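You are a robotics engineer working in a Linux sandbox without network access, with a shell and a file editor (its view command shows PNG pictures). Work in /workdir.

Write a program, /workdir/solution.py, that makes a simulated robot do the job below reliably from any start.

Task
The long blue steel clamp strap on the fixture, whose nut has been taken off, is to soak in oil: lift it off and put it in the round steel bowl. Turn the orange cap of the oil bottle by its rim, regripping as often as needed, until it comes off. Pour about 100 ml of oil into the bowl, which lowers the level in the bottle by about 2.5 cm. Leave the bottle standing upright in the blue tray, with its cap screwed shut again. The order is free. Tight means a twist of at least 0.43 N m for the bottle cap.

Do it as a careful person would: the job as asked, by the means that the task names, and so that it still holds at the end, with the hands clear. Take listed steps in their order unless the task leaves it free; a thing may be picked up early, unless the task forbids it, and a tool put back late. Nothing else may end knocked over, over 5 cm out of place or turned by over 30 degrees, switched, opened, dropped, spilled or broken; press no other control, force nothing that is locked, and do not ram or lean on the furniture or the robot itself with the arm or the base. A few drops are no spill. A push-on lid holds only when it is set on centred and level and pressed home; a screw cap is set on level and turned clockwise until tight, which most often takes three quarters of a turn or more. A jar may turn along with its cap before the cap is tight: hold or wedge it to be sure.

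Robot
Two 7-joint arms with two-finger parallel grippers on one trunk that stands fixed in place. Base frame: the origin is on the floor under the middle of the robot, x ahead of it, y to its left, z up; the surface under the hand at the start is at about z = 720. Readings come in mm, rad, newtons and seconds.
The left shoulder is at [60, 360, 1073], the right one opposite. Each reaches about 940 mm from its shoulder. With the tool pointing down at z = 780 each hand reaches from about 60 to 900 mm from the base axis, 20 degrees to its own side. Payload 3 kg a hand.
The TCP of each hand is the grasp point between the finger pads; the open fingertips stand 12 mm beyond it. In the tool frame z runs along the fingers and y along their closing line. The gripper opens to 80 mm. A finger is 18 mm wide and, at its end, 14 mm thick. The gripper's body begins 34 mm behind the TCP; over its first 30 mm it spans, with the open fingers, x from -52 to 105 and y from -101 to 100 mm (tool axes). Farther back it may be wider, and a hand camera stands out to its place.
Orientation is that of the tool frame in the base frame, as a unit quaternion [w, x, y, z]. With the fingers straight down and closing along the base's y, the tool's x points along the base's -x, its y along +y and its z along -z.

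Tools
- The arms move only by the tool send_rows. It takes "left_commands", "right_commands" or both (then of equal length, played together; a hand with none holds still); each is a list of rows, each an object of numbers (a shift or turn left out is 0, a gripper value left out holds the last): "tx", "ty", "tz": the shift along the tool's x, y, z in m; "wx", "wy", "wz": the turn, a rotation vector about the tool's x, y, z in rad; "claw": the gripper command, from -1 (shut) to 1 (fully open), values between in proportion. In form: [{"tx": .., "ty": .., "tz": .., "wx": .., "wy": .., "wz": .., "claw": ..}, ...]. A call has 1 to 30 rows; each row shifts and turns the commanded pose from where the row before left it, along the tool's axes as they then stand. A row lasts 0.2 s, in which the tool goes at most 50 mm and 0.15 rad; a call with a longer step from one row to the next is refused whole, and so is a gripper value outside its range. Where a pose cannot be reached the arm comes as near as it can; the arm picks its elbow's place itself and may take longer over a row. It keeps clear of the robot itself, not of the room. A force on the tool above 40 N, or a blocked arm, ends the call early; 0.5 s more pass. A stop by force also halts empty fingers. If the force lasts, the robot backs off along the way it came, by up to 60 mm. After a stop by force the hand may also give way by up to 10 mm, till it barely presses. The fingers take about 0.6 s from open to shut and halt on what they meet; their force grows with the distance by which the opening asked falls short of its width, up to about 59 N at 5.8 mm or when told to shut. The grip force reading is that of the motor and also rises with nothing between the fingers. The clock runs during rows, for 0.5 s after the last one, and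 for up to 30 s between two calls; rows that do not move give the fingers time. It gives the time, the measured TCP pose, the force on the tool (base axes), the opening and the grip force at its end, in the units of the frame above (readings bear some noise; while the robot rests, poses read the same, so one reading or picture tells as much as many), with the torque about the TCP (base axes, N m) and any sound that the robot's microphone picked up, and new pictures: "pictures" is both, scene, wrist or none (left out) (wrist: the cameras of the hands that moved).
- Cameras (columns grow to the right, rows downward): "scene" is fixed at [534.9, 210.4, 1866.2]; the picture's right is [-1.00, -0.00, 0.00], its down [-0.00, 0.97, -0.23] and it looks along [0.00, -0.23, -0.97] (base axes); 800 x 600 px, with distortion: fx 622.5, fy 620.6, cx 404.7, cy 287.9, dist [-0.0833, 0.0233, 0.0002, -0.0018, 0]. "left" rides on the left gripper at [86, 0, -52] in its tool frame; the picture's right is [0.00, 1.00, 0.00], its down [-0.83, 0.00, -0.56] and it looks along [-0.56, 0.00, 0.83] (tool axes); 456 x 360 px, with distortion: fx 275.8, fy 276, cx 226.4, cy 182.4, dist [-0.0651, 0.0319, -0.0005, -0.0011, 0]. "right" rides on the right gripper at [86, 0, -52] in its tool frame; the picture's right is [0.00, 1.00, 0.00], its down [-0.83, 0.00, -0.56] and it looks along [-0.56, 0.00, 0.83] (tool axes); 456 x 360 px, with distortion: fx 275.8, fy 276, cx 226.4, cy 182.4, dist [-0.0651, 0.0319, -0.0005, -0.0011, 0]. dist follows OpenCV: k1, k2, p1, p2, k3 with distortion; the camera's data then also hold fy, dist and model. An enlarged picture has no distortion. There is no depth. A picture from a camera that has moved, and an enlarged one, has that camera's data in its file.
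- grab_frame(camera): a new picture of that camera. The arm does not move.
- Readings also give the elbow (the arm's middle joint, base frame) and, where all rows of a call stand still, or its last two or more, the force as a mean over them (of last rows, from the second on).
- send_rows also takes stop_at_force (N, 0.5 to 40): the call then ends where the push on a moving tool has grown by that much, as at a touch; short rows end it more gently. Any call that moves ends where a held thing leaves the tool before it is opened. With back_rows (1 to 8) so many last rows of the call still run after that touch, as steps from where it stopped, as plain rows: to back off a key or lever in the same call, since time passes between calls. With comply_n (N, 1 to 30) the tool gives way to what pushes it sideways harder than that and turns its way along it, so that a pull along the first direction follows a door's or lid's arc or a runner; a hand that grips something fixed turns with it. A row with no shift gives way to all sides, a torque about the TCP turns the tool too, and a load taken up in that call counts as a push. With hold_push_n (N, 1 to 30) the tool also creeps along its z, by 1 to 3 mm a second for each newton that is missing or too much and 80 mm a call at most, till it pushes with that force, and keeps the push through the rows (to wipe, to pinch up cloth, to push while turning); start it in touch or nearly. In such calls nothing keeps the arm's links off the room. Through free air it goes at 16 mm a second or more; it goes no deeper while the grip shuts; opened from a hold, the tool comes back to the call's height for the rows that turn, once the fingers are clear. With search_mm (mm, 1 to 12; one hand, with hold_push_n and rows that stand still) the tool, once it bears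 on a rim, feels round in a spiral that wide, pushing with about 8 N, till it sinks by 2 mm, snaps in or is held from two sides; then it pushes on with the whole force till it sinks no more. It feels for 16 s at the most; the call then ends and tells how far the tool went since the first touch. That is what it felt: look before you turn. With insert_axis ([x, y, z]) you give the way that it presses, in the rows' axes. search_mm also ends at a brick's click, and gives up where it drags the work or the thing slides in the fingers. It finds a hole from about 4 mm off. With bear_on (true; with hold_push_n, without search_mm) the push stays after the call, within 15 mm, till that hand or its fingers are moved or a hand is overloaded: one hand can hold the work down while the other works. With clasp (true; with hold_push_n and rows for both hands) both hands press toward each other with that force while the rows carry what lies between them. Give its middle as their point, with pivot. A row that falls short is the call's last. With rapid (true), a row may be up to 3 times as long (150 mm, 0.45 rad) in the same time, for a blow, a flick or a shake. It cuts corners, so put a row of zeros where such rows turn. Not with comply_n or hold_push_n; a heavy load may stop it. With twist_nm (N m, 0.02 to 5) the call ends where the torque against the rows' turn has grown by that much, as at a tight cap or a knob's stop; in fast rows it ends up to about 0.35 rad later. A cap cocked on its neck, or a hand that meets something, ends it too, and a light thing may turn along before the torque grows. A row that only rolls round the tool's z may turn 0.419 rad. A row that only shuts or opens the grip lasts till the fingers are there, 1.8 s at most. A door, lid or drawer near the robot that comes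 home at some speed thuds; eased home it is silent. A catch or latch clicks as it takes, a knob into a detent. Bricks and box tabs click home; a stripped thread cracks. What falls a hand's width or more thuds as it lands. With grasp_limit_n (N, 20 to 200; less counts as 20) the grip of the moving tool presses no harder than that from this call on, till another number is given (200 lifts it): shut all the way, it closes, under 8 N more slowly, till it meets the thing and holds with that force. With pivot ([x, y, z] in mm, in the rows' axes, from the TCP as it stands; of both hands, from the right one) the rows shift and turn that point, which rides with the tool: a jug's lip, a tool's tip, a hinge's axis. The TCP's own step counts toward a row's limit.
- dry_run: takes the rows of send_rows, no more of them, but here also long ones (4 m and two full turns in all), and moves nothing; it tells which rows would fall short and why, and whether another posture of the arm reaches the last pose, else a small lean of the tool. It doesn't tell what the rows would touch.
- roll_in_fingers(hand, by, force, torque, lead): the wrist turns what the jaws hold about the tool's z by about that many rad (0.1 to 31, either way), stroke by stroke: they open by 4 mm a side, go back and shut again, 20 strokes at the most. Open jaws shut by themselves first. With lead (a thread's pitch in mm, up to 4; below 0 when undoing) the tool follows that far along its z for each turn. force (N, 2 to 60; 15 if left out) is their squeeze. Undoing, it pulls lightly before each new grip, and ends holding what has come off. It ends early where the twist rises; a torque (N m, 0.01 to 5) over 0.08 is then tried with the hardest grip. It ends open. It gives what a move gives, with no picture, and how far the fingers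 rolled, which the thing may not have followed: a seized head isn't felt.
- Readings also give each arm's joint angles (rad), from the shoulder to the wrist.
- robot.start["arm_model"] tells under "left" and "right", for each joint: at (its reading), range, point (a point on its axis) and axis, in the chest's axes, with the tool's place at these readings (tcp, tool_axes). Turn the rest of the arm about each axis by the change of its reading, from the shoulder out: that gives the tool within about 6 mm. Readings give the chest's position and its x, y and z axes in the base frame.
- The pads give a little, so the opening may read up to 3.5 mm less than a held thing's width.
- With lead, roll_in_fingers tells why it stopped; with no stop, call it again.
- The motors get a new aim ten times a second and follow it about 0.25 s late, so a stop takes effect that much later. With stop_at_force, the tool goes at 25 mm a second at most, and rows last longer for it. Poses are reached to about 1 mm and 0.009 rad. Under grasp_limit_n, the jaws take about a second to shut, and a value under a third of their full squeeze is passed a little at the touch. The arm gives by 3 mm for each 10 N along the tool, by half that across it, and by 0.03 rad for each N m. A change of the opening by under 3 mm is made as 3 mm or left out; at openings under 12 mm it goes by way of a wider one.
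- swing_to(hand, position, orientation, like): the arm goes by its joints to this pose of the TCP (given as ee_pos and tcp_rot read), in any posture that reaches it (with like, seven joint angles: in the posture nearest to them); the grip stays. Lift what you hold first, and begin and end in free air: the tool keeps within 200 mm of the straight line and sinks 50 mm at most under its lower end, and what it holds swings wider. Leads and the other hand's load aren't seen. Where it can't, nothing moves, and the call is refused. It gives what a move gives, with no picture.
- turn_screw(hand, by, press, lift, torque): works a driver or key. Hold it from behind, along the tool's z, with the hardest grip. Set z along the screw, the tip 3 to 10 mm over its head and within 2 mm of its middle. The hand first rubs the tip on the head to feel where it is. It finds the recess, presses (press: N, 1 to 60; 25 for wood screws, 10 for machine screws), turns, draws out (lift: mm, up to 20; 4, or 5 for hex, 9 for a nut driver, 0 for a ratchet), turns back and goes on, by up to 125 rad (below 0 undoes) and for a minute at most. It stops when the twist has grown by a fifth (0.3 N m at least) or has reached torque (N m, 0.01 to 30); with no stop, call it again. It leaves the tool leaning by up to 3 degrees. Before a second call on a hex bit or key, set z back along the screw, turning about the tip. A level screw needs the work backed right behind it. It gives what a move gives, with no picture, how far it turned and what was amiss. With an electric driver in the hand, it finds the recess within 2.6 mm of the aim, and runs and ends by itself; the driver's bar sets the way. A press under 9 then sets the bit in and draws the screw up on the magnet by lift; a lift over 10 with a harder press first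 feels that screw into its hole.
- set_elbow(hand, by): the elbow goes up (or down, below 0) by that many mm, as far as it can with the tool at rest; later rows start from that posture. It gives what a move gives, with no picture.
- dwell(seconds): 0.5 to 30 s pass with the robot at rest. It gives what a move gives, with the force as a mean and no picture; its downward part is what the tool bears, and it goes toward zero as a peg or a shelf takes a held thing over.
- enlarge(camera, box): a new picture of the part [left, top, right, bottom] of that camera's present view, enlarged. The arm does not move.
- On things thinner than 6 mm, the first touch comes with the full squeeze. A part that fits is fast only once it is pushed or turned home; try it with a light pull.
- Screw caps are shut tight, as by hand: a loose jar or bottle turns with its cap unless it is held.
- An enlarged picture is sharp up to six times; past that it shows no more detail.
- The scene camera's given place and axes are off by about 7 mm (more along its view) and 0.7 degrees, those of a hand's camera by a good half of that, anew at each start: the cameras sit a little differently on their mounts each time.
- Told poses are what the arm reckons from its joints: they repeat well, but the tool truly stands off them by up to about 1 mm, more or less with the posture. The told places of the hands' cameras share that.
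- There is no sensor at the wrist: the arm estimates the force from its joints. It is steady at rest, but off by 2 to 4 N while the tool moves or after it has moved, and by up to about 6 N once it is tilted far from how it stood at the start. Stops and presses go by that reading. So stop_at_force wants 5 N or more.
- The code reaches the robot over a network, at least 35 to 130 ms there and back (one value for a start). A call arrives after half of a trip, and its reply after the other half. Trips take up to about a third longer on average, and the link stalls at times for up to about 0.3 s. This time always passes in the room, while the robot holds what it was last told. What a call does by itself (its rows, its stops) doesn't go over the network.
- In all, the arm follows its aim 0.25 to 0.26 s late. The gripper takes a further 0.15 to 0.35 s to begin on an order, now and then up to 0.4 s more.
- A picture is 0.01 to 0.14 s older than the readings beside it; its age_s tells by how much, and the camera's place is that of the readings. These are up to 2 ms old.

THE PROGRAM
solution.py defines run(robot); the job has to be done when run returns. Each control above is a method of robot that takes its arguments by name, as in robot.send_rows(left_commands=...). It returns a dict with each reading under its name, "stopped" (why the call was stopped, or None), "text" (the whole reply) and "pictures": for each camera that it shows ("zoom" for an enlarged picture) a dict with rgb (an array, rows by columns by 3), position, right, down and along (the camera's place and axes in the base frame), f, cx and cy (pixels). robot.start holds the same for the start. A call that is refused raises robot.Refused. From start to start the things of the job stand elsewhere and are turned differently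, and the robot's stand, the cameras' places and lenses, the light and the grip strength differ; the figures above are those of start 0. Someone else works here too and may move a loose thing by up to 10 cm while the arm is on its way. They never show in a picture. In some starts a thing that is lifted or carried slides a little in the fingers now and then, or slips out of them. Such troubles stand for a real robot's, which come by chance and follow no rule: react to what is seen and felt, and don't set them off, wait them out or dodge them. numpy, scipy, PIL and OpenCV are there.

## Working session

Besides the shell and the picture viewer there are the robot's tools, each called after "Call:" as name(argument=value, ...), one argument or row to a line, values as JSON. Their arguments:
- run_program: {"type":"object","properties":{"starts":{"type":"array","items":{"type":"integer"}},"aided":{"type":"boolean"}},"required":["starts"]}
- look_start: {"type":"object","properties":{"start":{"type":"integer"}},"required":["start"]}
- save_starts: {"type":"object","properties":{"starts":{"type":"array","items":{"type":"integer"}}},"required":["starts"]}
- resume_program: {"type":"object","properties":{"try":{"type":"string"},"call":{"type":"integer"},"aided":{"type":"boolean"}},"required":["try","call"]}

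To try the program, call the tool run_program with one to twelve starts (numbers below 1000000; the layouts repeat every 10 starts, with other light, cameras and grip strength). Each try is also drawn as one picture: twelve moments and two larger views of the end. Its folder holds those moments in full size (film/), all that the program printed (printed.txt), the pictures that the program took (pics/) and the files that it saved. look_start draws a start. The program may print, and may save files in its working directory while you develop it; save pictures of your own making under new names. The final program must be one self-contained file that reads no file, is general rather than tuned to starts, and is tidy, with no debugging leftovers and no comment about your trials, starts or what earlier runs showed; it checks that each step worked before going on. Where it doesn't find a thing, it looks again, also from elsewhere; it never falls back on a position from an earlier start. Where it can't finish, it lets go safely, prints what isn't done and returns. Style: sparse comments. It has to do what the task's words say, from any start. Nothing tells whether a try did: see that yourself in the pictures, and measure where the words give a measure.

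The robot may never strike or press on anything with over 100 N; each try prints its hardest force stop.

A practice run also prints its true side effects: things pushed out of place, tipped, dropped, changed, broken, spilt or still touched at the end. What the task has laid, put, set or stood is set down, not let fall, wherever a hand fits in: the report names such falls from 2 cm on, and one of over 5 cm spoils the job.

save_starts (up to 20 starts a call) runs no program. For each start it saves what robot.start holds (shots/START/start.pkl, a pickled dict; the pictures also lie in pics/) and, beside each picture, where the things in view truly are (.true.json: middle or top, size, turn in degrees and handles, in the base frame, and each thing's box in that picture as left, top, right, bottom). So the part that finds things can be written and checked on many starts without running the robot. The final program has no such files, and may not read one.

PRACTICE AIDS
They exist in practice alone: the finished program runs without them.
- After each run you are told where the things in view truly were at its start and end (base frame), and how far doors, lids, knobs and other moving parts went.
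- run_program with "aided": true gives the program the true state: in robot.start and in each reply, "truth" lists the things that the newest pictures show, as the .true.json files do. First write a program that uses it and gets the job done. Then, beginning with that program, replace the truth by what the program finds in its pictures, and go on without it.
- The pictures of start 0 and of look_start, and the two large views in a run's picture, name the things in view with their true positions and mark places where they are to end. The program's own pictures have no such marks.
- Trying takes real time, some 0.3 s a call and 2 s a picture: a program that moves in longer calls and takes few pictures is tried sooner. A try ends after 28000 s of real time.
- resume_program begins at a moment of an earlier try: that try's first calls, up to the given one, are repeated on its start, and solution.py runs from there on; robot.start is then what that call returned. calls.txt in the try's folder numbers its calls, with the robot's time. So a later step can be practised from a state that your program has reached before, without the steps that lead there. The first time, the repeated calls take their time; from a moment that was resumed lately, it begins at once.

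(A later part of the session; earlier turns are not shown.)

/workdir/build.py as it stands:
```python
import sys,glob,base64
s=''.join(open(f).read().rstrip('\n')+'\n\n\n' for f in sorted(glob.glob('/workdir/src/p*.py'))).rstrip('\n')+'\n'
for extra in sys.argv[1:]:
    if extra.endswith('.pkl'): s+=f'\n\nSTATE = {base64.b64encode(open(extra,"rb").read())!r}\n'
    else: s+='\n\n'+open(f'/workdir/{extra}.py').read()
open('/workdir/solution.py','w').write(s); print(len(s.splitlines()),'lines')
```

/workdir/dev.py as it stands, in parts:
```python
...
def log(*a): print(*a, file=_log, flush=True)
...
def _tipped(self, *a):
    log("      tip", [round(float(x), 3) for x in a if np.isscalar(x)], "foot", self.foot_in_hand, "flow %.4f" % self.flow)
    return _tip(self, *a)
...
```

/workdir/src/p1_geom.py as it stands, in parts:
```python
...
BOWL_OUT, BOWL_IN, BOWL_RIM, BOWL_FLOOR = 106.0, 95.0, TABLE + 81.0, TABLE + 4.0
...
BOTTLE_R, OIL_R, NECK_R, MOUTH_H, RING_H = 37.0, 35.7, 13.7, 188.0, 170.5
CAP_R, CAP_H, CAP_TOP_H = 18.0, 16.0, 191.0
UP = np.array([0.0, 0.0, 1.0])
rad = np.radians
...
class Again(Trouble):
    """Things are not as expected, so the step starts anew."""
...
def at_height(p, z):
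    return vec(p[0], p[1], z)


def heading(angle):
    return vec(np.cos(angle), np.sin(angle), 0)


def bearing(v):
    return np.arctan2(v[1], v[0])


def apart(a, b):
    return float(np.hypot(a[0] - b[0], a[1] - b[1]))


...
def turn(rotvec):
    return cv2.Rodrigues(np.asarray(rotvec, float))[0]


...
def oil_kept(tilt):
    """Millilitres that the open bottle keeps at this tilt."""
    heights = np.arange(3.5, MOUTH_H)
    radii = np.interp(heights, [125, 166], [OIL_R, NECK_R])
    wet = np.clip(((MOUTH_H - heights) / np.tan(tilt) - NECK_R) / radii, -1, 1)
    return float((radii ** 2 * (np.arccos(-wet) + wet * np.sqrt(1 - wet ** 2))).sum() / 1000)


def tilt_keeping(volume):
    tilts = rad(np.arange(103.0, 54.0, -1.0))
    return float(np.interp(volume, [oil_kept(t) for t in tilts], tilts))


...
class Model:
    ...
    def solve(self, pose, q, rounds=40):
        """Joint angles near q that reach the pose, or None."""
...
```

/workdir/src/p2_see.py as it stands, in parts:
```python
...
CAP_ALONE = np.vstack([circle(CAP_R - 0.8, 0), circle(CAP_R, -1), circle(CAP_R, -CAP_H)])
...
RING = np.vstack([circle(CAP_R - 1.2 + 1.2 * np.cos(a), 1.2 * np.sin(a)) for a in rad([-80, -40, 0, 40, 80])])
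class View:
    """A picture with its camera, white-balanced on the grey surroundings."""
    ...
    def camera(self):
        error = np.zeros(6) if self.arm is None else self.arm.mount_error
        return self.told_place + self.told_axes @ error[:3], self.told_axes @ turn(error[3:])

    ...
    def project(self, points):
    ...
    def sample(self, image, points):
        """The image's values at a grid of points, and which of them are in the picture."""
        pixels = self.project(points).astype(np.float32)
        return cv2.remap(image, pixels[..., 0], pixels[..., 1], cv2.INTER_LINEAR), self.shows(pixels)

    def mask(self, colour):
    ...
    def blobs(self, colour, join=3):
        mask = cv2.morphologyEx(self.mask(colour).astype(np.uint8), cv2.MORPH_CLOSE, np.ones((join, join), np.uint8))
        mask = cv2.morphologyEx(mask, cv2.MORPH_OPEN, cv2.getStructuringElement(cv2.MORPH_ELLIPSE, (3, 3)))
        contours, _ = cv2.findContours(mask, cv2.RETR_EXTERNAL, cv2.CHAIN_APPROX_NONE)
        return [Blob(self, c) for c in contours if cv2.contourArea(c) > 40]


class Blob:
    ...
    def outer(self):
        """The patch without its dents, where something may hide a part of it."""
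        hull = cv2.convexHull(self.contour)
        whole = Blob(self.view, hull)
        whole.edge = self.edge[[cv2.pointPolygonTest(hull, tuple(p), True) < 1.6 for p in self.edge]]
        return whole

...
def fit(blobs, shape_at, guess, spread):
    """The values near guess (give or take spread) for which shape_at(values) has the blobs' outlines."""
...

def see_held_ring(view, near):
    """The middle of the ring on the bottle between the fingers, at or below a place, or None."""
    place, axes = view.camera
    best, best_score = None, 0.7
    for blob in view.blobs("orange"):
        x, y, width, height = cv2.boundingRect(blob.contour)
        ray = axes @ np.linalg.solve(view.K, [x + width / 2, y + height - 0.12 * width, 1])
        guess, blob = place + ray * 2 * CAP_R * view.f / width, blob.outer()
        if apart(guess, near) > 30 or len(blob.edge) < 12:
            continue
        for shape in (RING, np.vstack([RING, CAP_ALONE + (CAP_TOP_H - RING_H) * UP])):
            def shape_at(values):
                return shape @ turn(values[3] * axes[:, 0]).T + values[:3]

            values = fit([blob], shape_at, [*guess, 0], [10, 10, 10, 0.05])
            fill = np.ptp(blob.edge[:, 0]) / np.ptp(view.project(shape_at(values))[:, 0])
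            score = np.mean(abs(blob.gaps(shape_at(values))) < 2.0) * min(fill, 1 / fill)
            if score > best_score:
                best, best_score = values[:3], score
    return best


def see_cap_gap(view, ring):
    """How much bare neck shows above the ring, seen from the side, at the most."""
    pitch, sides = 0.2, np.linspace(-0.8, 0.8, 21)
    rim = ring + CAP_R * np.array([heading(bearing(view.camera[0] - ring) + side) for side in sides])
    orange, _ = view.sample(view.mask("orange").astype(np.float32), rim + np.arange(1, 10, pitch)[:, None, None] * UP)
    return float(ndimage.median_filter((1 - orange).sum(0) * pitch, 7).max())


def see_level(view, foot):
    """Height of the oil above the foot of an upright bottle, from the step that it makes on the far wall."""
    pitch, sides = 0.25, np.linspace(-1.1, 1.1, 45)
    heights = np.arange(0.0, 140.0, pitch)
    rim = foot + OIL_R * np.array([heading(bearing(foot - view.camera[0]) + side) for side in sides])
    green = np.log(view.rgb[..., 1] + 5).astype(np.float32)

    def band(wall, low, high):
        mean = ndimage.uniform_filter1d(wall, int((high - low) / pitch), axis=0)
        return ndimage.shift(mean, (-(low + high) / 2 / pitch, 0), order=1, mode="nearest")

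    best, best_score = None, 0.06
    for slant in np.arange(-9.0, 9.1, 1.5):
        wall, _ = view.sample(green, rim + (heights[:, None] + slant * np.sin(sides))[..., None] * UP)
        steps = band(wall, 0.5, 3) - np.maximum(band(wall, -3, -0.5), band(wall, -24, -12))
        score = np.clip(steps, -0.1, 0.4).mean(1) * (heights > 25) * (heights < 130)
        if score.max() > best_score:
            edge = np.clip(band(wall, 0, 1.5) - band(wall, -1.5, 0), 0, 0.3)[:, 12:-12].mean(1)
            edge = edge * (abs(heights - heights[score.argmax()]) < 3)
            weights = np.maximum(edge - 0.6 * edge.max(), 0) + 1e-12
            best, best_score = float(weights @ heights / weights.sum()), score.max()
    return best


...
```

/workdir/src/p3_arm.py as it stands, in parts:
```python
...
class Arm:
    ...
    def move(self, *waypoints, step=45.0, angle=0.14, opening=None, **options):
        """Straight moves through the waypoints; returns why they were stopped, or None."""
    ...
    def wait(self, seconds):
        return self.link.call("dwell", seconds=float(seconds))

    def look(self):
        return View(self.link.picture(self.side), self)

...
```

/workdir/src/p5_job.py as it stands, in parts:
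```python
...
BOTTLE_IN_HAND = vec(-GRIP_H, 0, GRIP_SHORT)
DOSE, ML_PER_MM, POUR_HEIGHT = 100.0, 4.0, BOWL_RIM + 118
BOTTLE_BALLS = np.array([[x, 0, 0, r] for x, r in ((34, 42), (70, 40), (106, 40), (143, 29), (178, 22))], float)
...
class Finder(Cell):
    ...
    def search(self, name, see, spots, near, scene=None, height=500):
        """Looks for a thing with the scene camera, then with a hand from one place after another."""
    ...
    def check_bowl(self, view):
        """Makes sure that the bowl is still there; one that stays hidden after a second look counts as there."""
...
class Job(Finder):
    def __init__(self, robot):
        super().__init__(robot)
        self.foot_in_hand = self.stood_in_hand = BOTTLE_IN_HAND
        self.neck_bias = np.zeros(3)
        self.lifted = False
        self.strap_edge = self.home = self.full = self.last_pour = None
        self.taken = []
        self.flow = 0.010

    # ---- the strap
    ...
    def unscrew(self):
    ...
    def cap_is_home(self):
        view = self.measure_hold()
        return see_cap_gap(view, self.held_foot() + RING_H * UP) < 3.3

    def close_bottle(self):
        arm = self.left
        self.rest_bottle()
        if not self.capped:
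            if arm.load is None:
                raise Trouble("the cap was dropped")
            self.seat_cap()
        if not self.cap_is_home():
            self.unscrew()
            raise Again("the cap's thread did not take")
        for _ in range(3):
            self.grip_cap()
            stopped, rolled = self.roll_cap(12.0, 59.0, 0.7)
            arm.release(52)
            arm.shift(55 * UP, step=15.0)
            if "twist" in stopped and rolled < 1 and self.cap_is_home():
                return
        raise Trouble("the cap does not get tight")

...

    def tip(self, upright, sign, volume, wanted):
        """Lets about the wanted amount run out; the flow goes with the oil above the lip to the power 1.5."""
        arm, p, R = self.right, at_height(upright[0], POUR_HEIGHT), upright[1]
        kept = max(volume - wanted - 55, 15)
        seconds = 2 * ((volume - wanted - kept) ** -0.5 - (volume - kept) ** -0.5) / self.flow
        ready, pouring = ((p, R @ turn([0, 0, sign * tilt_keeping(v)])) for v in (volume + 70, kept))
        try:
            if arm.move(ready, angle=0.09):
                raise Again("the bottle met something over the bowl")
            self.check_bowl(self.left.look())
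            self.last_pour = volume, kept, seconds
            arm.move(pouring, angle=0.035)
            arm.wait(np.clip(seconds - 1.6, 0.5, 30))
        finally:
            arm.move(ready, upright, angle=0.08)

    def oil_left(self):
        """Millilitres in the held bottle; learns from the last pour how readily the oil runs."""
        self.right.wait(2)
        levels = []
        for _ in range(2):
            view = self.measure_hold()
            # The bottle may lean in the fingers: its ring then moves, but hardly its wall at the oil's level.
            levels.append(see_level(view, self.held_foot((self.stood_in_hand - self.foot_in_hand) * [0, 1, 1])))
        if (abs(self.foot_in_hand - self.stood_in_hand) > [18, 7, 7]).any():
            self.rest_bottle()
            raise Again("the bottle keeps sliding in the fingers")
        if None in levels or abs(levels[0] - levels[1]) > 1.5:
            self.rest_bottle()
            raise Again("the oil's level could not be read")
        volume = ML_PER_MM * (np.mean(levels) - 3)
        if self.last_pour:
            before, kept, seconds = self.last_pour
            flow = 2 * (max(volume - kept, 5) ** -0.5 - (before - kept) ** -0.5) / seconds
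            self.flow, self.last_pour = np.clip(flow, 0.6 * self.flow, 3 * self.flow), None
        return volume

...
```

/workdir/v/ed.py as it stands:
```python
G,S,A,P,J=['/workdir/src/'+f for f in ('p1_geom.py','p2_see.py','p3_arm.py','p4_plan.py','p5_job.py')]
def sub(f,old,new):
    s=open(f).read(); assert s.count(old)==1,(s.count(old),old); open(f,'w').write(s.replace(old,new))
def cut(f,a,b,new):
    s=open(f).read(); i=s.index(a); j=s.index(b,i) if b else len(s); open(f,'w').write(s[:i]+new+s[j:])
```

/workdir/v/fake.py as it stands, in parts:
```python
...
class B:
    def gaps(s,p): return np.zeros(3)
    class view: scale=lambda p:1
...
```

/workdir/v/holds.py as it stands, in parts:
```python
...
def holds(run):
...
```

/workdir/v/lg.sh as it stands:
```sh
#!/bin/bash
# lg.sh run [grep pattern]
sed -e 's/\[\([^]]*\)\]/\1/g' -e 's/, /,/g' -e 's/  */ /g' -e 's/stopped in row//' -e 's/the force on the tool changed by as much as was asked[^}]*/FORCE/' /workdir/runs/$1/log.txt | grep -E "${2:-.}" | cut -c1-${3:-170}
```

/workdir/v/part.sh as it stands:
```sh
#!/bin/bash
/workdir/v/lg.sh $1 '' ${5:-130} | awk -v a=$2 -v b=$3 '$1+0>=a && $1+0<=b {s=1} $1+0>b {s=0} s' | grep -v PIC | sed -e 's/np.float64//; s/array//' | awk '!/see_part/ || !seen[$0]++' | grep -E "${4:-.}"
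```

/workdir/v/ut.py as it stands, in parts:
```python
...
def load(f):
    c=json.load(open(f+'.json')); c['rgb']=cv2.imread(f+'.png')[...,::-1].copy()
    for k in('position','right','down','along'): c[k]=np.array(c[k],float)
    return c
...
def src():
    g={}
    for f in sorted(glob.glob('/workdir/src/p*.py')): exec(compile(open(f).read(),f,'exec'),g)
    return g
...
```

View /tmp/m.png

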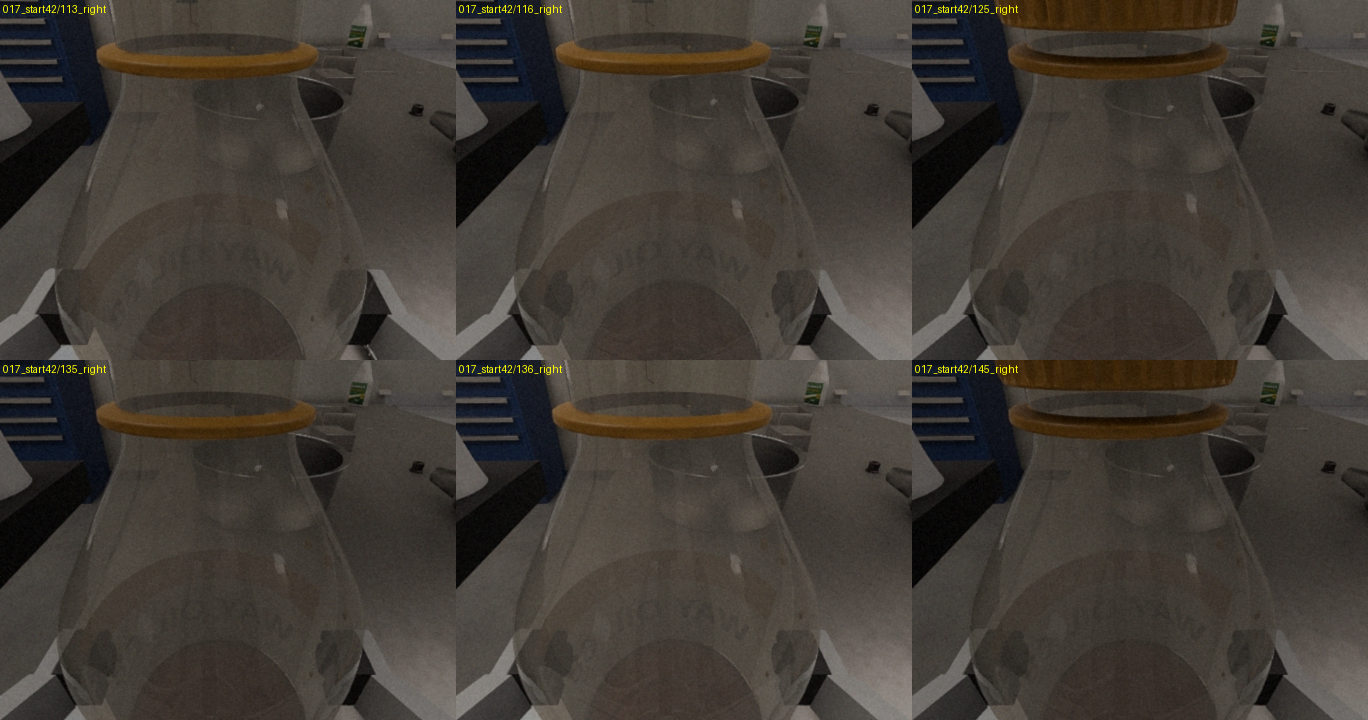

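```bash
cd /workdir && v/part.sh 017_start43 55 95 . 150; echo; v/lg.sh 017_start41 'tip |see_level|see_held_ring.* 10..\.' 150
```

```text
55 137 open_bottle>unscrew send l 367.0,-225.8,915.3 o 34.4 F 0,0,-1 
56 138 open_bottle>unscrew send l 367.1,-225.7,927.4 o 34.4 F 0,0,-1 
 TRUE cap 367,-225,924 35.0 1
57 140 open_bottle>unscrew send l 366.7,-225.1,972.9 o 34.4 F 0,1,-1 
 TRUE cap 367,-225,969 35.0 1
 see_held_ring 368.3 -221.8 889.2
59 148 pour>measure_bowl>view_bowl>look_at>go send l 363.4,137.8,1034.8 o 34.2 F 1,0,1 
 TRUE cap 363,136,1029 -128.0 16
60 149 pour>measure_bowl>view_bowl>look_at>go send l 363.5,155.2,1037.3 o 34.2 F 1,0,-1 
 TRUE cap 363,154,1032 -137.0 17
 rate_bowl ((313., 14.,801.),(0.66))
 see_held_ring 368.3 -221.9 889.3
63 151 pour>lift_bottle send r 366.7,-229.3,829.9 o 72.0 F -1,5,-2 
 TRUE bottle 367,-226,826 69.0 0
64 153 pour>lift_bottle send r 366.2,-229.7,918.0 o 72.0 F 1,5,-3 
 TRUE bottle 366,-226,914 69.0 0
 see_held_ring 367.4 -222.5 989.3
66 158 pour>to_bowl>go send r 394.8,-40.2,959.4 o 0.0 F -1,5,0 {'stopped': ' 11 (right hand): the held thing left the tool; the commanded pose is now 
 TRUE bottle 396,-105,817 109.0 21
!! 66 Slipped the right hand lost what it held
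67 160 after_slip send r 395.1,-40.3,959.4 o 80.0 F -1,5,0 
68 163 after_slip dwel r 395.1,-40.3,959.4 o 80.0 F -1,5,0 
69 165 after_slip send r 395.2,-120.3,959.4 o 80.0 F -2,6,1 
 TRUE bottle 400,-141,814 108.0 0
70 166 after_slip send r 395.3,-120.5,1019.2 o 80.0 F -1,5,0 
71 167 pour>measure_bowl>view_bowl>look_at>go send l 366.2,160.5,1037.4 o 34.2 F 1,-1,-1 
 TRUE cap 366,159,1032 -137.0 17
 rate_bowl ((312., 14.,801.),(0.66))
73 171 pour>hold_bottle>go send r 449.2,-129.7,953.2 o 80.0 F 1,6,0 
 see_ring None
75 172 pour>hold_bottle send r 449.8,-130.9,952.8 o 80.0 F 0,6,0 
76 176 pour>hold_bottle>park>go send r 375.4,-574.4,1150.6 o 80.0 F 2,2,1 
 see_ring 391.6 -149.2 890.5
!! 77 Again the bottle was not where it had been seen
78 177 pour>measure_bowl>view_bowl>look_at>go send l 365.1,160.2,1037.5 o 34.2 F 2,-1,-1 
 rate_bowl ((312., 14.,801.),(0.67))
80 181 pour>hold_bottle>go send r 392.6,-258.8,953.1 o 80.0 F 0,5,1 
 TRUE cap 364,158,1032 -137.0 17
 see_ring 401.3 -138.7 890.5
82 182 pour>hold_bottle send r 392.6,-258.9,953.2 o 80.0 F 0,4,1 
!! 82 Again the bottle was not where it had been seen
83 183 pour>measure_bowl>view_bowl>look_at>go send l 364.8,159.7,1037.8 o 34.2 F 2,0,0 
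 rate_bowl ((312., 14.,801.),(0.66))
85 184 pour>hold_bottle>go send r 400.9,-249.2,952.3 o 80.0 F -2,3,2 
 see_ring 400.9 -138.4 890.5
87 186 pour>hold_bottle send r 401.3,-223.8,888.1 o 80.0 F -1,4,1 
 see_ring 400.8 -138.2 890.4
89 188 pour>hold_bottle send r 400.7,-202.9,817.7 o 80.0 F -1,5,1 
90 192 pour>hold_bottle>grip_bottle send r 401.1,-143.3,818.0 o 80.0 F -1,4,2 
91 194 pour>hold_bottle>grip_bottle send r 400.9,-143.1,818.2 o 71.4 F 0,5,2 
 see_held_ring 402.1 -136.2 889. 
93 196 pour>lift_bottle send r 401.1,-143.3,829.8 o 71.4 F 0,4,-2 
 TRUE bottle 401,-141,826 107.0 1
94 198 pour>lift_bottle send r 401.5,-144.1,917.7 o 71.4 F 1,6,-2 
 TRUE bottle 401,-141,914 107.0 0
 see_held_ring 402.6 -137.3 988.7

 see_held_ring 396.1 198.6 1031.6
 see_level 85.11831098453187
 see_held_ring 396.1 198.7 1031.7
 see_level 85.17079906668437
 tip -1.0,328.578,70.0 foot -98.3 3.2 2.8 flow 0.0100
69 179 pour>tip send r 393.5,195.3,918.7 o 72.5 F 3,-3,-2 
70 pour>tip PIC left
71 181 pour>tip send r 393.0,195.7,919.1 o 72.5 F 2,-4,-2 
72 189 pour>tip dwel r 393.1,195.7,919.1 o 72.5 F 2,-4,-2 
73 194 pour>tip send r 393.2,195.3,958.8 o 72.5 F 2,-4,-2 
 see_held_ring 395.9 198.9 1031.2
 see_level 74.77223338783061
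 see_held_ring 396. 198.8 1031.2
 see_level 74.7909941083685
 tip -1.0,287.126,40.984 foot -98. 3.5 2.7 flow 0.0060
77 201 pour>tip send r 393.6,196.0,919.7 o 72.5 F 4,-4,-2 
78 pour>tip PIC left
79 204 pour>tip send r 393.7,195.0,918.7 o 71.4 F 1,-2,-4 
80 214 pour>tip dwel r 393.7,195.0,918.7 o 71.4 F 1,-2,-4 
81 219 pour>tip send r 392.5,195.1,958.4 o 71.4 F 2,-3,-2 
 see_held_ring 394.2 200.6 1030.8
 see_level 70.78838185475657
 see_held_ring 394.2 200.5 1030.8
 see_level 70.78483063982166
 tip -1.0,271.146,42.568 foot -98.4 2.6 4.5 flow 0.0036
85 226 pour>tip send r 393.7,195.8,919.0 o 71.4 F 1,-5,-2 
86 pour>tip PIC left
87 228 pour>tip send r 393.5,195.8,918.5 o 71.4 F 2,-3,-2 
88 246 pour>tip dwel r 393.5,195.8,919.0 o 71.4 F 2,-3,-2 
89 251 pour>tip send r 392.3,194.6,959.4 o 71.4 F 1,-4,-3 
 see_held_ring 393.7 199.7 1031.7
 see_level 64.71881724508803
 see_held_ring 393.7 199.6 1031.7
 see_level 64.61950619301363
 tip -1.0,246.677,18.098 foot -98.5 1.9 4. flow 0.0022
93 258 pour>tip send r 393.7,195.6,918.8 o 71.4 F 3,-4,-2 
94 pour>tip PIC left
95 260 pour>tip send r 394.0,195.4,918.3 o 71.4 F 4,-3,-3 
96 276 pour>tip dwel r 394.0,195.4,918.4 o 71.4 F 4,-3,-3 
97 281 pour>tip send r 393.1,195.7,958.8 o 71.4 F 2,-4,-2 
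 see_held_ring 393.5 201.7 1031. 
 see_level 64.80253959354994
 see_held_ring 393.4 201.9 1030.9
 see_level 64.90021187085031
 tip -1.0,247.406,18.827 foot -98.7 0.9 6.7 flow 0.0013
101 288 pour>tip send r 392.9,195.4,919.3 o 71.4 F 2,-3,-2 
102 pour>tip PIC left
103 290 pour>tip send r 393.0,195.3,919.2 o 71.4 F 2,-4,-2 
104 317 pour>tip dwel r 393.0,195.3,919.1 o 71.4 F 2,-4,-2 
105 322 pour>tip send r 393.3,195.9,959.0 o 70.8 F 2,-5,-2 
 see_held_ring 390.5 204.4 1025.2
 see_level 66.44846628642107
 see_held_ring 390.6 204.4 1025.2
 see_level 66.49620369726838
 tip -1.0,253.889,25.311 foot -104.3 -1. 9.2 flow 0.0008
109 329 pour>tip send r 393.0,196.1,918.4 o 70.8 F 0,-4,-1 
110 pour>tip PIC left
111 331 pour>tip send r 394.0,195.3,919.6 o 70.8 F 2,-5,-2 
112 362 pour>tip dwel r 394.1,195.3,919.6 o 70.6 F 2,-5,-2 
113 367 pour>tip send r 393.0,195.3,959.0 o 70.6 F 0,-4,-2 
 see_held_ring 389.9 204. 1025.3
 see_level 60.17122127193451
 see_held_ring 389.8 204.2 1025.3
 see_level 60.23465585839248
 see_held_ring 389.8 204.1 1025.3
```

```bash
cd /workdir && cat > v/t_flow.py <<'E'
import sys,re,glob; sys.path.insert(0,'v')
import numpy as np
from scipy.optimize import brentq
for d in sorted(glob.glob('runs/01[0-9]_start*')):
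    try: L=open(d+'/log.txt').read().split('\n')
    except: continue
    lv=[];out=[];last=None;op=None
    for l in L:
        m=re.search(r'oil_left dwel.* o ([\d.]+)',l)
        if m: op=m.group(1)
        if 'see_level' in l and 'None' not in l: 
            lv.append(float(l.split()[-1]))
            if last and len(lv)%2==0:
                s,v,w,f,y,z=last; v2=4*(np.mean(lv[-2:])-3); kept=max(v-w-55,15); sec=2*((v-w-kept)**-.5-(v-kept)**-.5)/f
                sec=np.clip(sec-1.6,.5,30)+1.6
                try: k=brentq(lambda k:k+((v-k)**-.5+0.01*sec/2)**-2-v2,kept-200,v-1e-3)
                except: k=np.nan
                out.append('[%3.0f→%3.0f/%3.0f %2.0fs off%+4.0f y%+.1f]'%(v,v-v2,w,sec,k-kept,y*s)); last=None
        m=re.search(r'tip \[(.*)\] foot \[(.*)\] flow ([\d.]+)',l)
        if m:
            a=[float(x) for x in m.group(1).split(',')]; ft=[float(x) for x in m.group(2).split()]
            last=(a[0],a[1],a[2],float(m.group(3)),ft[1],ft[2])
    if out: print(d[5:],op,*out)
E
python3 v/t_flow.py | tail -42 | cut -c1-200
```

```text
010_start17 71.3 [276→ 63/ 70  9s off +10 y-0.1] [213→ 35/ 37  7s off +12 y+1.6]
011_start0 70.7 [333→ 74/ 70  9s off  -5 y-1.1] [259→ 27/ 26  4s off  -5 y-0.2]
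011_start20 73.0 [372→ 63/ 70  9s off +10 y+0.4] [310→ 23/ 37  7s off +34 y+1.0] [287→ 15/ 14  6s off +23 y+1.9]
011_start21 72.9 [378→ 81/ 70  9s off -15 y-0.2] [298→ 18/ 19  3s off  -9 y+1.9] [285→  4/  7  2s off +27 y+0.7]
011_start22 70.9 [368→ 76/ 70  9s off  -9 y-0.5] [299→ 29/ 31  6s off  +5 y-1.1]
011_start23 71.6 [375→ 64/ 70  9s off  +8 y-0.3] [310→ 29/ 36  7s off +18 y-0.1] [281→  4/  6  2s off +29 y+0.3]
011_start24 72.8 [350→ 69/ 70  9s off  +1 y-2.0] [281→ 18/ 31  5s off +28 y-1.4] [263→  9/ 13  5s off +28 y-0.9]
011_start25 70.8 [368→ 76/ 70  9s off  -8 y-0.1] [293→ 27/ 24  4s off -15 y-0.4]
011_start26 71.0 [302→ 67/ 70  9s off  +5 y-1.4] [236→ 27/ 33  6s off +17 y-1.6] [209→  2/  7  2s off +39 y-0.4] [207→  1/  4  3s off +45 y-1.8]
011_start27 70.8 [367→ 71/ 70  9s off  -1 y-0.1] [296→ 23/ 29  5s off +14 y+0.2] [273→  7/  7  2s off  +9 y+2.5]
011_start29 72.8 [326→ 58/ 70  9s off +17 y-1.1] [268→ 40/ 42  9s off +17 y+0.2]
015_start20 72.0 [368→ 81/ 70  9s off -15 y+0.4] [287→ 12/ 19  3s off +12 y-0.2] [275→  8/  7  2s off  +6 y+1.3]
015_start27 71.5 [367→ 75/ 70  9s off  -7 y+0.3] [293→ 19/ 25  4s off +10 y+0.5] [274→  6/  6  2s off +15 y+1.4]
015_start28 71.0 [335→ 81/ 70  9s off -15 y+0.5] [255→ 16/ 19  3s off  -1 y+0.0]
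015_start30 70.8 [287→ 91/ 70  9s off -29 y+0.8] [196→  9/  9  2s off  +4 y+1.5]
015_start31 70.9 [366→  5/ 70  9s off+108 y+0.0] [361→ -0/ 66  9s off+nan y-0.5] [361→  1/ 67  9s off+116 y-0.8] [360→  2/ 66  9s off+113 y+0.8] [357→ -1/ 64  9s off+nan y+0.8] [358→ 80/ 64  9s off -2
015_start32 70.8 [331→ 70/ 70  9s off  +1 y-0.4] [261→ 28/ 30  5s off  +6 y+1.1]
015_start33 72.0 [307→ 62/ 70  9s off +11 y-0.1] [244→ 26/ 38  8s off +29 y-0.7] [218→ 12/ 12  5s off +21 y-0.1]
015_start34 72.6 [312→ 66/ 70  9s off  +6 y-0.5] [246→ 29/ 34  6s off +15 y-0.8]
015_start35 71.6 [383→ 68/ 70  9s off  +2 y-0.9] [314→ 21/ 32  6s off +25 y-0.8] [294→  8/ 11  4s off +28 y+0.2]
015_start36 72.1 [371→ 65/ 70  9s off  +7 y-0.8] [306→ 28/ 35  7s off +18 y+0.5] [277→  7/  6  2s off +10 y-0.5]
015_start37 71.4 [333→ 68/ 70  9s off  +3 y+0.3] [265→ 26/ 32  6s off +15 y+1.2] [239→  4/  6  2s off +29 y+1.8]
015_start39 72.8 [370→ 78/ 70  9s off -12 y-0.6] [291→ 12/ 22  3s off +19 y-1.6] [279→  8/ 10  3s off +16 y-0.6]
017_start20 72.8 [370→ 82/ 70  9s off -17 y+0.8] [287→ 12/ 18  3s off  +6 y+1.0]
017_start31 71.8 [369→ 75/ 70  9s off  -7 y-0.6] [294→ 10/ 25  4s off +36 y-0.1] [285→ 15/ 15  5s off +16 y-0.5]
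017_start38 71.0 [312→ 74/ 70  9s off  -6 y+0.7] [237→ 19/ 26  4s off +11 y+1.7] [218→  4/  6  2s off +29 y+1.0]
017_start40 72.8 [355→ 63/ 70  9s off +10 y+0.8] [292→ 23/ 37  7s off +33 y+0.5] [269→ 12/ 14  6s off +27 y+2.3]
017_start41 70.6 [329→ 41/ 70  9s off +42 y-3.2] [287→ 16/ 41 11s off +59 y-3.5] [271→ 24/ 43 19s off +57 y-2.6] [247→ -1/ 18 16s off+nan y-1.9] [247→ -6/ 19 28s off+nan y-0.9] [254→ 25/ 25 32s off +4
017_start42 70.8 [314→ 72/ 70  9s off  -3 y+0.7] [242→ 23/ 28  5s off  +9 y+0.9]
017_start43 71.2 [302→ 73/ 70  9s off  -4 y-1.0] [229→ 18/ 27  4s off +17 y-1.8] [211→  9/  9  3s off +12 y-1.1]
017_start44 72.8 [338→ 69/ 70  9s off  +1 y-0.2] [268→ 29/ 31  6s off  +6 y+0.3]
```

```bash
cd /workdir && cat > v/t_flow2.py <<'E'
import sys,re,glob; sys.path.insert(0,'v')
import numpy as np
from scipy.optimize import least_squares
D=[];names=[]
for d in sorted(glob.glob('runs/01[0-9]_start*')):
    if '015_start31' in d or '016' in d: continue
    try: L=open(d+'/log.txt').read().split('\n')
    except: continue
    lv=[];out=[];last=None
    for l in L:
        if 'see_level' in l and 'None' not in l: 
            lv.append(float(l.split()[-1]))
            if last and len(lv)%2==0:
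                s,v,w,f,y,z=last; v2=4*(np.mean(lv[-2:])-3); kept=max(v-w-55,15); sec=2*((v-w-kept)**-.5-(v-kept)**-.5)/f
                sec=np.clip(sec-1.6,.5,30)+1.6
                out.append((len(names),v,kept,sec,y*s,v2)); last=None
        m=re.search(r'tip \[(.*)\] foot \[(.*)\] flow ([\d.]+)',l)
        if m:
            a=[float(x) for x in m.group(1).split(',')]; ft=[float(x) for x in m.group(2).split()]
            last=(a[0],a[1],a[2],float(m.group(3)),ft[1],ft[2])
    if out: D+=out; names.append(d)
D=np.array(D); i=D[:,0].astype(int); v,kept,sec,y,v2=D[:,1:].T
def pred(x):
    c,t0,ky,o=x[:4]; k=kept+o+x[4:][i]+ky*y
    return np.where(v>k,k+(np.maximum(v-k,1e-3)**-.5+c*np.maximum(sec+t0,0)/2)**-2,v)
for fix in (None,0.0,-10.):
    def res(x):
        x=x.copy()
        if fix is not None: x[2]=fix
        return np.r_[(pred(x)-v2)/2,x[4:]/12]
    r=least_squares(res,np.r_[0.012,0,-5,10,np.zeros(len(names))],loss='soft_l1',x_scale=np.r_[.001,1,1,1,np.ones(len(names))])
    x=r.x.copy()
    if fix is not None: x[2]=fix
    print(x[:4].round(4),'rms',np.std(pred(x)-v2).round(2),'off sd',x[4:].std().round(1),x[4:].min().round(),x[4:].max().round())
E
python3 v/t_flow2.py; python3 - <<'E'
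import sys; sys.path.insert(0,'/workdir/v')
from ut import *
g=src(); globals().update(g)
print([(t,round(oil_kept(rad(t)))) for t in range(66,102,3)])
E
```

```text
[ 0.0464 -1.3643 -3.8057 41.8922] rms 3.02 off sd 8.0 -18.0 20.0
[ 3.4800e-02 -1.2171e+00  0.0000e+00  3.7850e+01] rms 3.36 off sd 9.7 -22.0 33.0
[  0.0451  -1.5296 -10.      39.9012] rms 4.65 off sd 9.1 -13.0 22.0
[(66, 525), (69, 505), (72, 477), (75, 437), (78, 384), (81, 325), (84, 263), (87, 202), (90, 144), (93, 90), (96, 46), (99, 19)]
```

```bash
cd /workdir && cat v/holds.py; python3 - <<'E'
import sys; sys.path.insert(0,'v')
from ed import *
cut(S,'def see_held_ring','def see_cap_gap','''def see_held_ring(view, near):
    """The middle of the ring on the bottle between the fingers, at or below a place, or None."""
    place, axes = view.camera
    fits = []
    for blob in view.blobs("orange"):
        x, y, width, height = cv2.boundingRect(blob.contour)
        ray = axes @ np.linalg.solve(view.K, [x + width / 2, y + height - 0.12 * width, 1])
        guess, blob = place + ray * 2 * CAP_R * view.f / width, blob.outer()
        if apart(guess, near) > 30 or len(blob.edge) < 12:
            continue
        for shape in (RING, np.vstack([RING, CAP_ALONE + (CAP_TOP_H - RING_H) * UP])):
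            def shape_at(values):
                return shape @ turn(values[3] * axes[:, 0]).T + values[:3]

            values = fit([blob], shape_at, [*guess, 0], [10, 10, 10, 0.05])
            fill = np.ptp(blob.edge[:, 0]) / np.ptp(view.project(shape_at(values))[:, 0])
            fits.append((values[:3], np.mean(abs(blob.gaps(shape_at(values))) < 2.0) * min(fill, 1 / fill)))
    fits = [found for found in fits if found[1] > 0.7]
    # The cap's lower edge looks like the ring, but has the ring just under it.
    fits = [found for found in fits if not any(3 < (found[0] - other[0])[2] < 14 for other in fits)]
    return max(fits, key=lambda found: found[1], default=(None, 0))[0]


''')
E
```

```text
# in-hand pictures with the true bottle and the TCP
import sys,re,pickle; sys.path.insert(0,'v')
from ut import *
def holds(run):
    L=open(f'/workdir/runs/{run}/log.txt').read().split('\n'); P={x[0]:x for x in logged(run)}; out=[]; tb=None; tcp=None
    st=sorted(glob.glob(f'/workdir/runs/{run}/state_*pour.pkl')); err=pickle.load(open(st[0],'rb'))[1]['right'][0]['mount_error']
    for l in L:
        m=re.match(r'\s+TRUE bottle \[(.*)\] (\S+) (\S+)',l)
        if m: tb=np.array(eval(m[1])+(int(m[3]),),float)
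        m=re.match(r'\d+ \d+ \S+ \w+ r \[(.*?)\]',l)
        if m: tcp=np.array(eval(m[1]))
        m=re.match(r'(\d+) (\S*measure_hold) PIC right',l)
        if m: out.append((int(m[1]),m[2],P[int(m[1])][3],tb,tcp,err))
    return out
```

```bash
cd /workdir && cat > v/t_gap.py <<'E'
import sys,time; sys.path.insert(0,'v')
from holds import *
g=src(); globals().update(g); np.set_printoptions(precision=1,suppress=True,linewidth=200)
class A: pass
for run in sys.argv[1:]:
    run=run.split('/')[-1]; dz=[];gaps=[];none=0
    for n,w,f,tb,tcp,err in holds(run):
        a=A(); a.mount_error=err; v=View(load(f),a); r=see_held_ring(v,tcp)
        if r is None: none+=1; continue
        dz.append(r[2]-tb[2]-76.5)
        if 'put_away' in w or 'cap_is_home' in w: gaps.append('%.1f'%see_cap_gap(v,r))
    print(run,'n',len(dz),'none',none,'dz %.1f..%.1f'%(min(dz),max(dz)),*gaps)
E
python3 v/t_gap.py runs/017_start* runs/015_start*
```

```text
017_start20 n 20 none 0 dz -0.6..0.4 2.6 2.5 2.5 2.4 2.5 2.4
017_start31 n 22 none 0 dz -2.2..-0.8 2.4 1.9 2.1 2.1 2.7 1.9
017_start38 n 22 none 0 dz -2.6..-1.6 2.5 2.4 2.3 2.4 2.4 2.3
017_start40 n 22 none 0 dz -1.3..0.1 2.4 2.3 2.3 2.4 2.3 2.3
017_start41 n 28 none 0 dz -1.4..2.3 2.9 2.7 2.6 2.6 2.5 2.5
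017_start42 n 44 none 0 dz 0.6..1.9 5.0 5.0 5.0 4.9 4.7 4.7 4.8 4.8 4.8 7.8 7.8 8.0 8.0
017_start43 n 24 none 0 dz -2.2..-0.9 2.6 2.6 2.5 2.5 2.2 2.4
017_start44 n 20 none 0 dz -1.5..-0.3 2.0 1.8 1.8 1.9 1.9 2.0
015_start20 n 33 none 0 dz -1.7..0.8 2.4
015_start27 n 12 none 0 dz -2.0..-0.4 2.4
015_start28 n 10 none 0 dz -1.8..-1.0 2.2
015_start30 n 10 none 0 dz -1.1..0.0 2.1
015_start31 n 26 none 0 dz -1.3..-0.1 2.2
015_start32 n 10 none 0 dz -0.8..0.3 2.4
015_start33 n 12 none 0 dz -1.9..-0.4 2.2
015_start34 n 10 none 0 dz -0.3..0.1 2.2
015_start35 n 12 none 0 dz -1.7..-0.2 2.2
015_start36 n 12 none 0 dz -1.4..0.5 2.2
015_start37 n 12 none 0 dz -2.3..-0.7 2.2
015_start39 n 12 none 0 dz -0.0..1.0 2.0
```

```bash
cd /workdir && python3 - <<'E'
import sys; sys.path.insert(0,'v')
from ed import *
cut(S,'def see_cap_gap','def see_level','''def see_cap_gap(view, ring):
    """How high above the ring's middle the bare neck reaches, seen from the side, at the most."""
    heights, sides = np.arange(3, 10, 0.2), np.linspace(-0.8, 0.8, 21)
    rim = ring + CAP_R * np.array([heading(bearing(view.camera[0] - ring) + side) for side in sides])
    orange, shown = view.sample(view.mask("orange").astype(np.float32), rim + heights[:, None, None] * UP)
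    edge = heights[np.cumsum((1 - 2 * orange) * shown, axis=0).argmax(0)]
    return float(ndimage.median_filter(edge, 7).max())


''')
s=open('v/t_gap.py').read()
s=s.replace("gaps.append('%.1f'%see_cap_gap(v,r))","gaps.append('%.1f'%see_cap_gap(v,r))\n        elif 'seat_cap' in w: gaps.append('(%.1f)'%see_cap_gap(v,r))")
open('v/t_gap.py','w').write(s)
E
python3 v/t_gap.py runs/017_start* runs/015_start*
```

```text
017_start20 n 20 none 0 dz -0.6..0.4 (9.8) 5.0 4.6 4.6 4.6 4.6 4.4
017_start31 n 22 none 0 dz -2.2..-0.8 (9.8) 4.0 3.8 3.8 3.8 3.8 3.8
017_start38 n 22 none 0 dz -2.6..-1.6 (9.8) 5.0 4.8 4.8 4.8 4.6 4.4
017_start40 n 22 none 0 dz -1.3..0.1 (9.8) 4.8 4.6 4.6 4.4 4.4 4.4
017_start41 n 28 none 0 dz -1.4..2.3 (9.8) 5.2 5.0 4.8 4.8 4.8 4.8
017_start42 n 44 none 0 dz 0.6..1.9 (7.2) 4.6 (7.2) 4.8 (7.4) 4.8 (7.2) 4.8 (7.4) 5.0 (7.4) 5.0 (7.4) 4.8 (7.4) 4.8 (7.4) 4.8 7.4 7.4 7.2 7.2
017_start43 n 24 none 0 dz -2.2..-0.9 (9.8) 5.4 5.2 5.0 5.2 5.2 5.0
017_start44 n 20 none 0 dz -1.5..-0.3 (9.8) 4.4 4.4 4.4 4.4 4.4 4.2
015_start20 n 33 none 0 dz -1.7..0.8 (9.8) 4.4
015_start27 n 12 none 0 dz -2.0..-0.4 (9.8) 4.4
015_start28 n 10 none 0 dz -1.8..-1.0 (9.8) 4.2
015_start30 n 10 none 0 dz -1.1..0.0 (9.8) 4.6
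015_start31 n 26 none 0 dz -1.3..-0.1 (9.8) 4.4
015_start32 n 10 none 0 dz -0.8..0.3 (9.8) 4.8
015_start33 n 12 none 0 dz -1.9..-0.4 (9.8) 4.4
015_start34 n 10 none 0 dz -0.3..0.1 (9.8) 4.4
015_start35 n 12 none 0 dz -1.7..-0.2 (9.8) 4.4
015_start36 n 12 none 0 dz -1.4..0.5 (9.8) 4.4
015_start37 n 12 none 0 dz -2.3..-0.7 (9.8) 4.2
015_start39 n 12 none 0 dz -0.0..1.0 (9.8) 4.2
```

```bash
cd /workdir && python3 - <<'E'
import sys; sys.path.insert(0,'v')
from ed import *
sub(J,"        self.flow = 0.010\n","        self.held_back, self.reseats_left = 41.0, 3\n")
cut(J,'    def tip(self','    def oil_left','''    def tip(self, upright, sign, volume, wanted):
        """Tips the bottle just so far that the flow dies down once the wanted amount has run out."""
        arm, p, R = self.right, at_height(upright[0], POUR_HEIGHT), upright[1]
        kept = max(volume - wanted - self.held_back - DRIBBLE * np.sqrt(wanted), 15)
        ready, pouring = ((p, R @ turn([0, 0, sign * tilt_keeping(v)])) for v in (volume + 70, kept))
        try:
            if arm.move(ready, angle=0.09):
                raise Again("the bottle met something over the bowl")
            self.check_bowl(self.left.look())
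            self.last_pour = volume, kept
            arm.move(pouring, angle=0.035)
            arm.wait(7.5)
        finally:
            arm.move(ready, upright, angle=0.08)

''')
cut(J,'            before, kept, seconds = self.last_pour','        return volume','''            (before, kept), self.last_pour = self.last_pour, None
            held_back = volume - kept - DRIBBLE * np.sqrt(before - volume) if before - volume > 3 else np.inf
            self.held_back = np.clip(held_back, 0, self.held_back + (30 if before - volume > 3 else 15))
''')
sub(J,'learns from the last pour how readily the oil runs','learns from the last pour how much oil the lip holds back')
sub(J,"DOSE, ML_PER_MM, POUR_HEIGHT = 100.0, 4.0, BOWL_RIM + 118","DOSE, ML_PER_MM, DRIBBLE, POUR_HEIGHT = 100.0, 4.0, 1.7, BOWL_RIM + 118")
sub(J,"RING_H * UP) < 3.3","RING_H * UP) < 6.3")
sub(J,'''        if not self.cap_is_home():
            self.unscrew()
''','''        if self.reseats_left and not self.cap_is_home():
            self.reseats_left -= 1
            self.unscrew()
''')
s=open(J).read()
s=s.replace('''            held_back = volume - kept - DRIBBLE * np.sqrt(before - volume) if before - volume > 3 else np.inf
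            self.held_back = np.clip(held_back, 0, self.held_back + (30 if before - volume > 3 else 15))
''','''            if before - volume > 3:
                self.held_back = max(volume - kept - DRIBBLE * np.sqrt(before - volume), 0)
            else:
                self.held_back += 15
''')
open(J,'w').write(s)
s=open('dev.py').read().replace('"flow %.4f" % self.flow','"back %.0f" % self.held_back'); open('dev.py','w').write(s)
E
python3 build.py dev; timeout 500 python3 v/fake.py 0 3 2>&1 | tail -5
```

```text
1528 lines
0 ok bot [404. -33.] bowl [426. 147.] tray [ 340. -175.] calls 76 rows 722 pics 41 slack 0.21 11s | [ 0.  0. 26.] ; [-20.   0.   0.] ; pour 105/-1 cost 0.00
1 ok bot [308. -84.] bowl [302. 174.] tray [ 304. -245.] calls 78 rows 758 pics 41 slack 0.20 13s | [ 0.  0. 26.] ; [-40.  18.   8.] ; pour 105/-1 cost 0.05
2 ok bot [421.  41.] bowl [482. 356.] tray [ 394. -267.] calls 76 rows 753 pics 41 slack 0.21 12s | [ 0. 19. 44.] ; [20.  0.  0.] ; pour 90/1 cost 0.00
```

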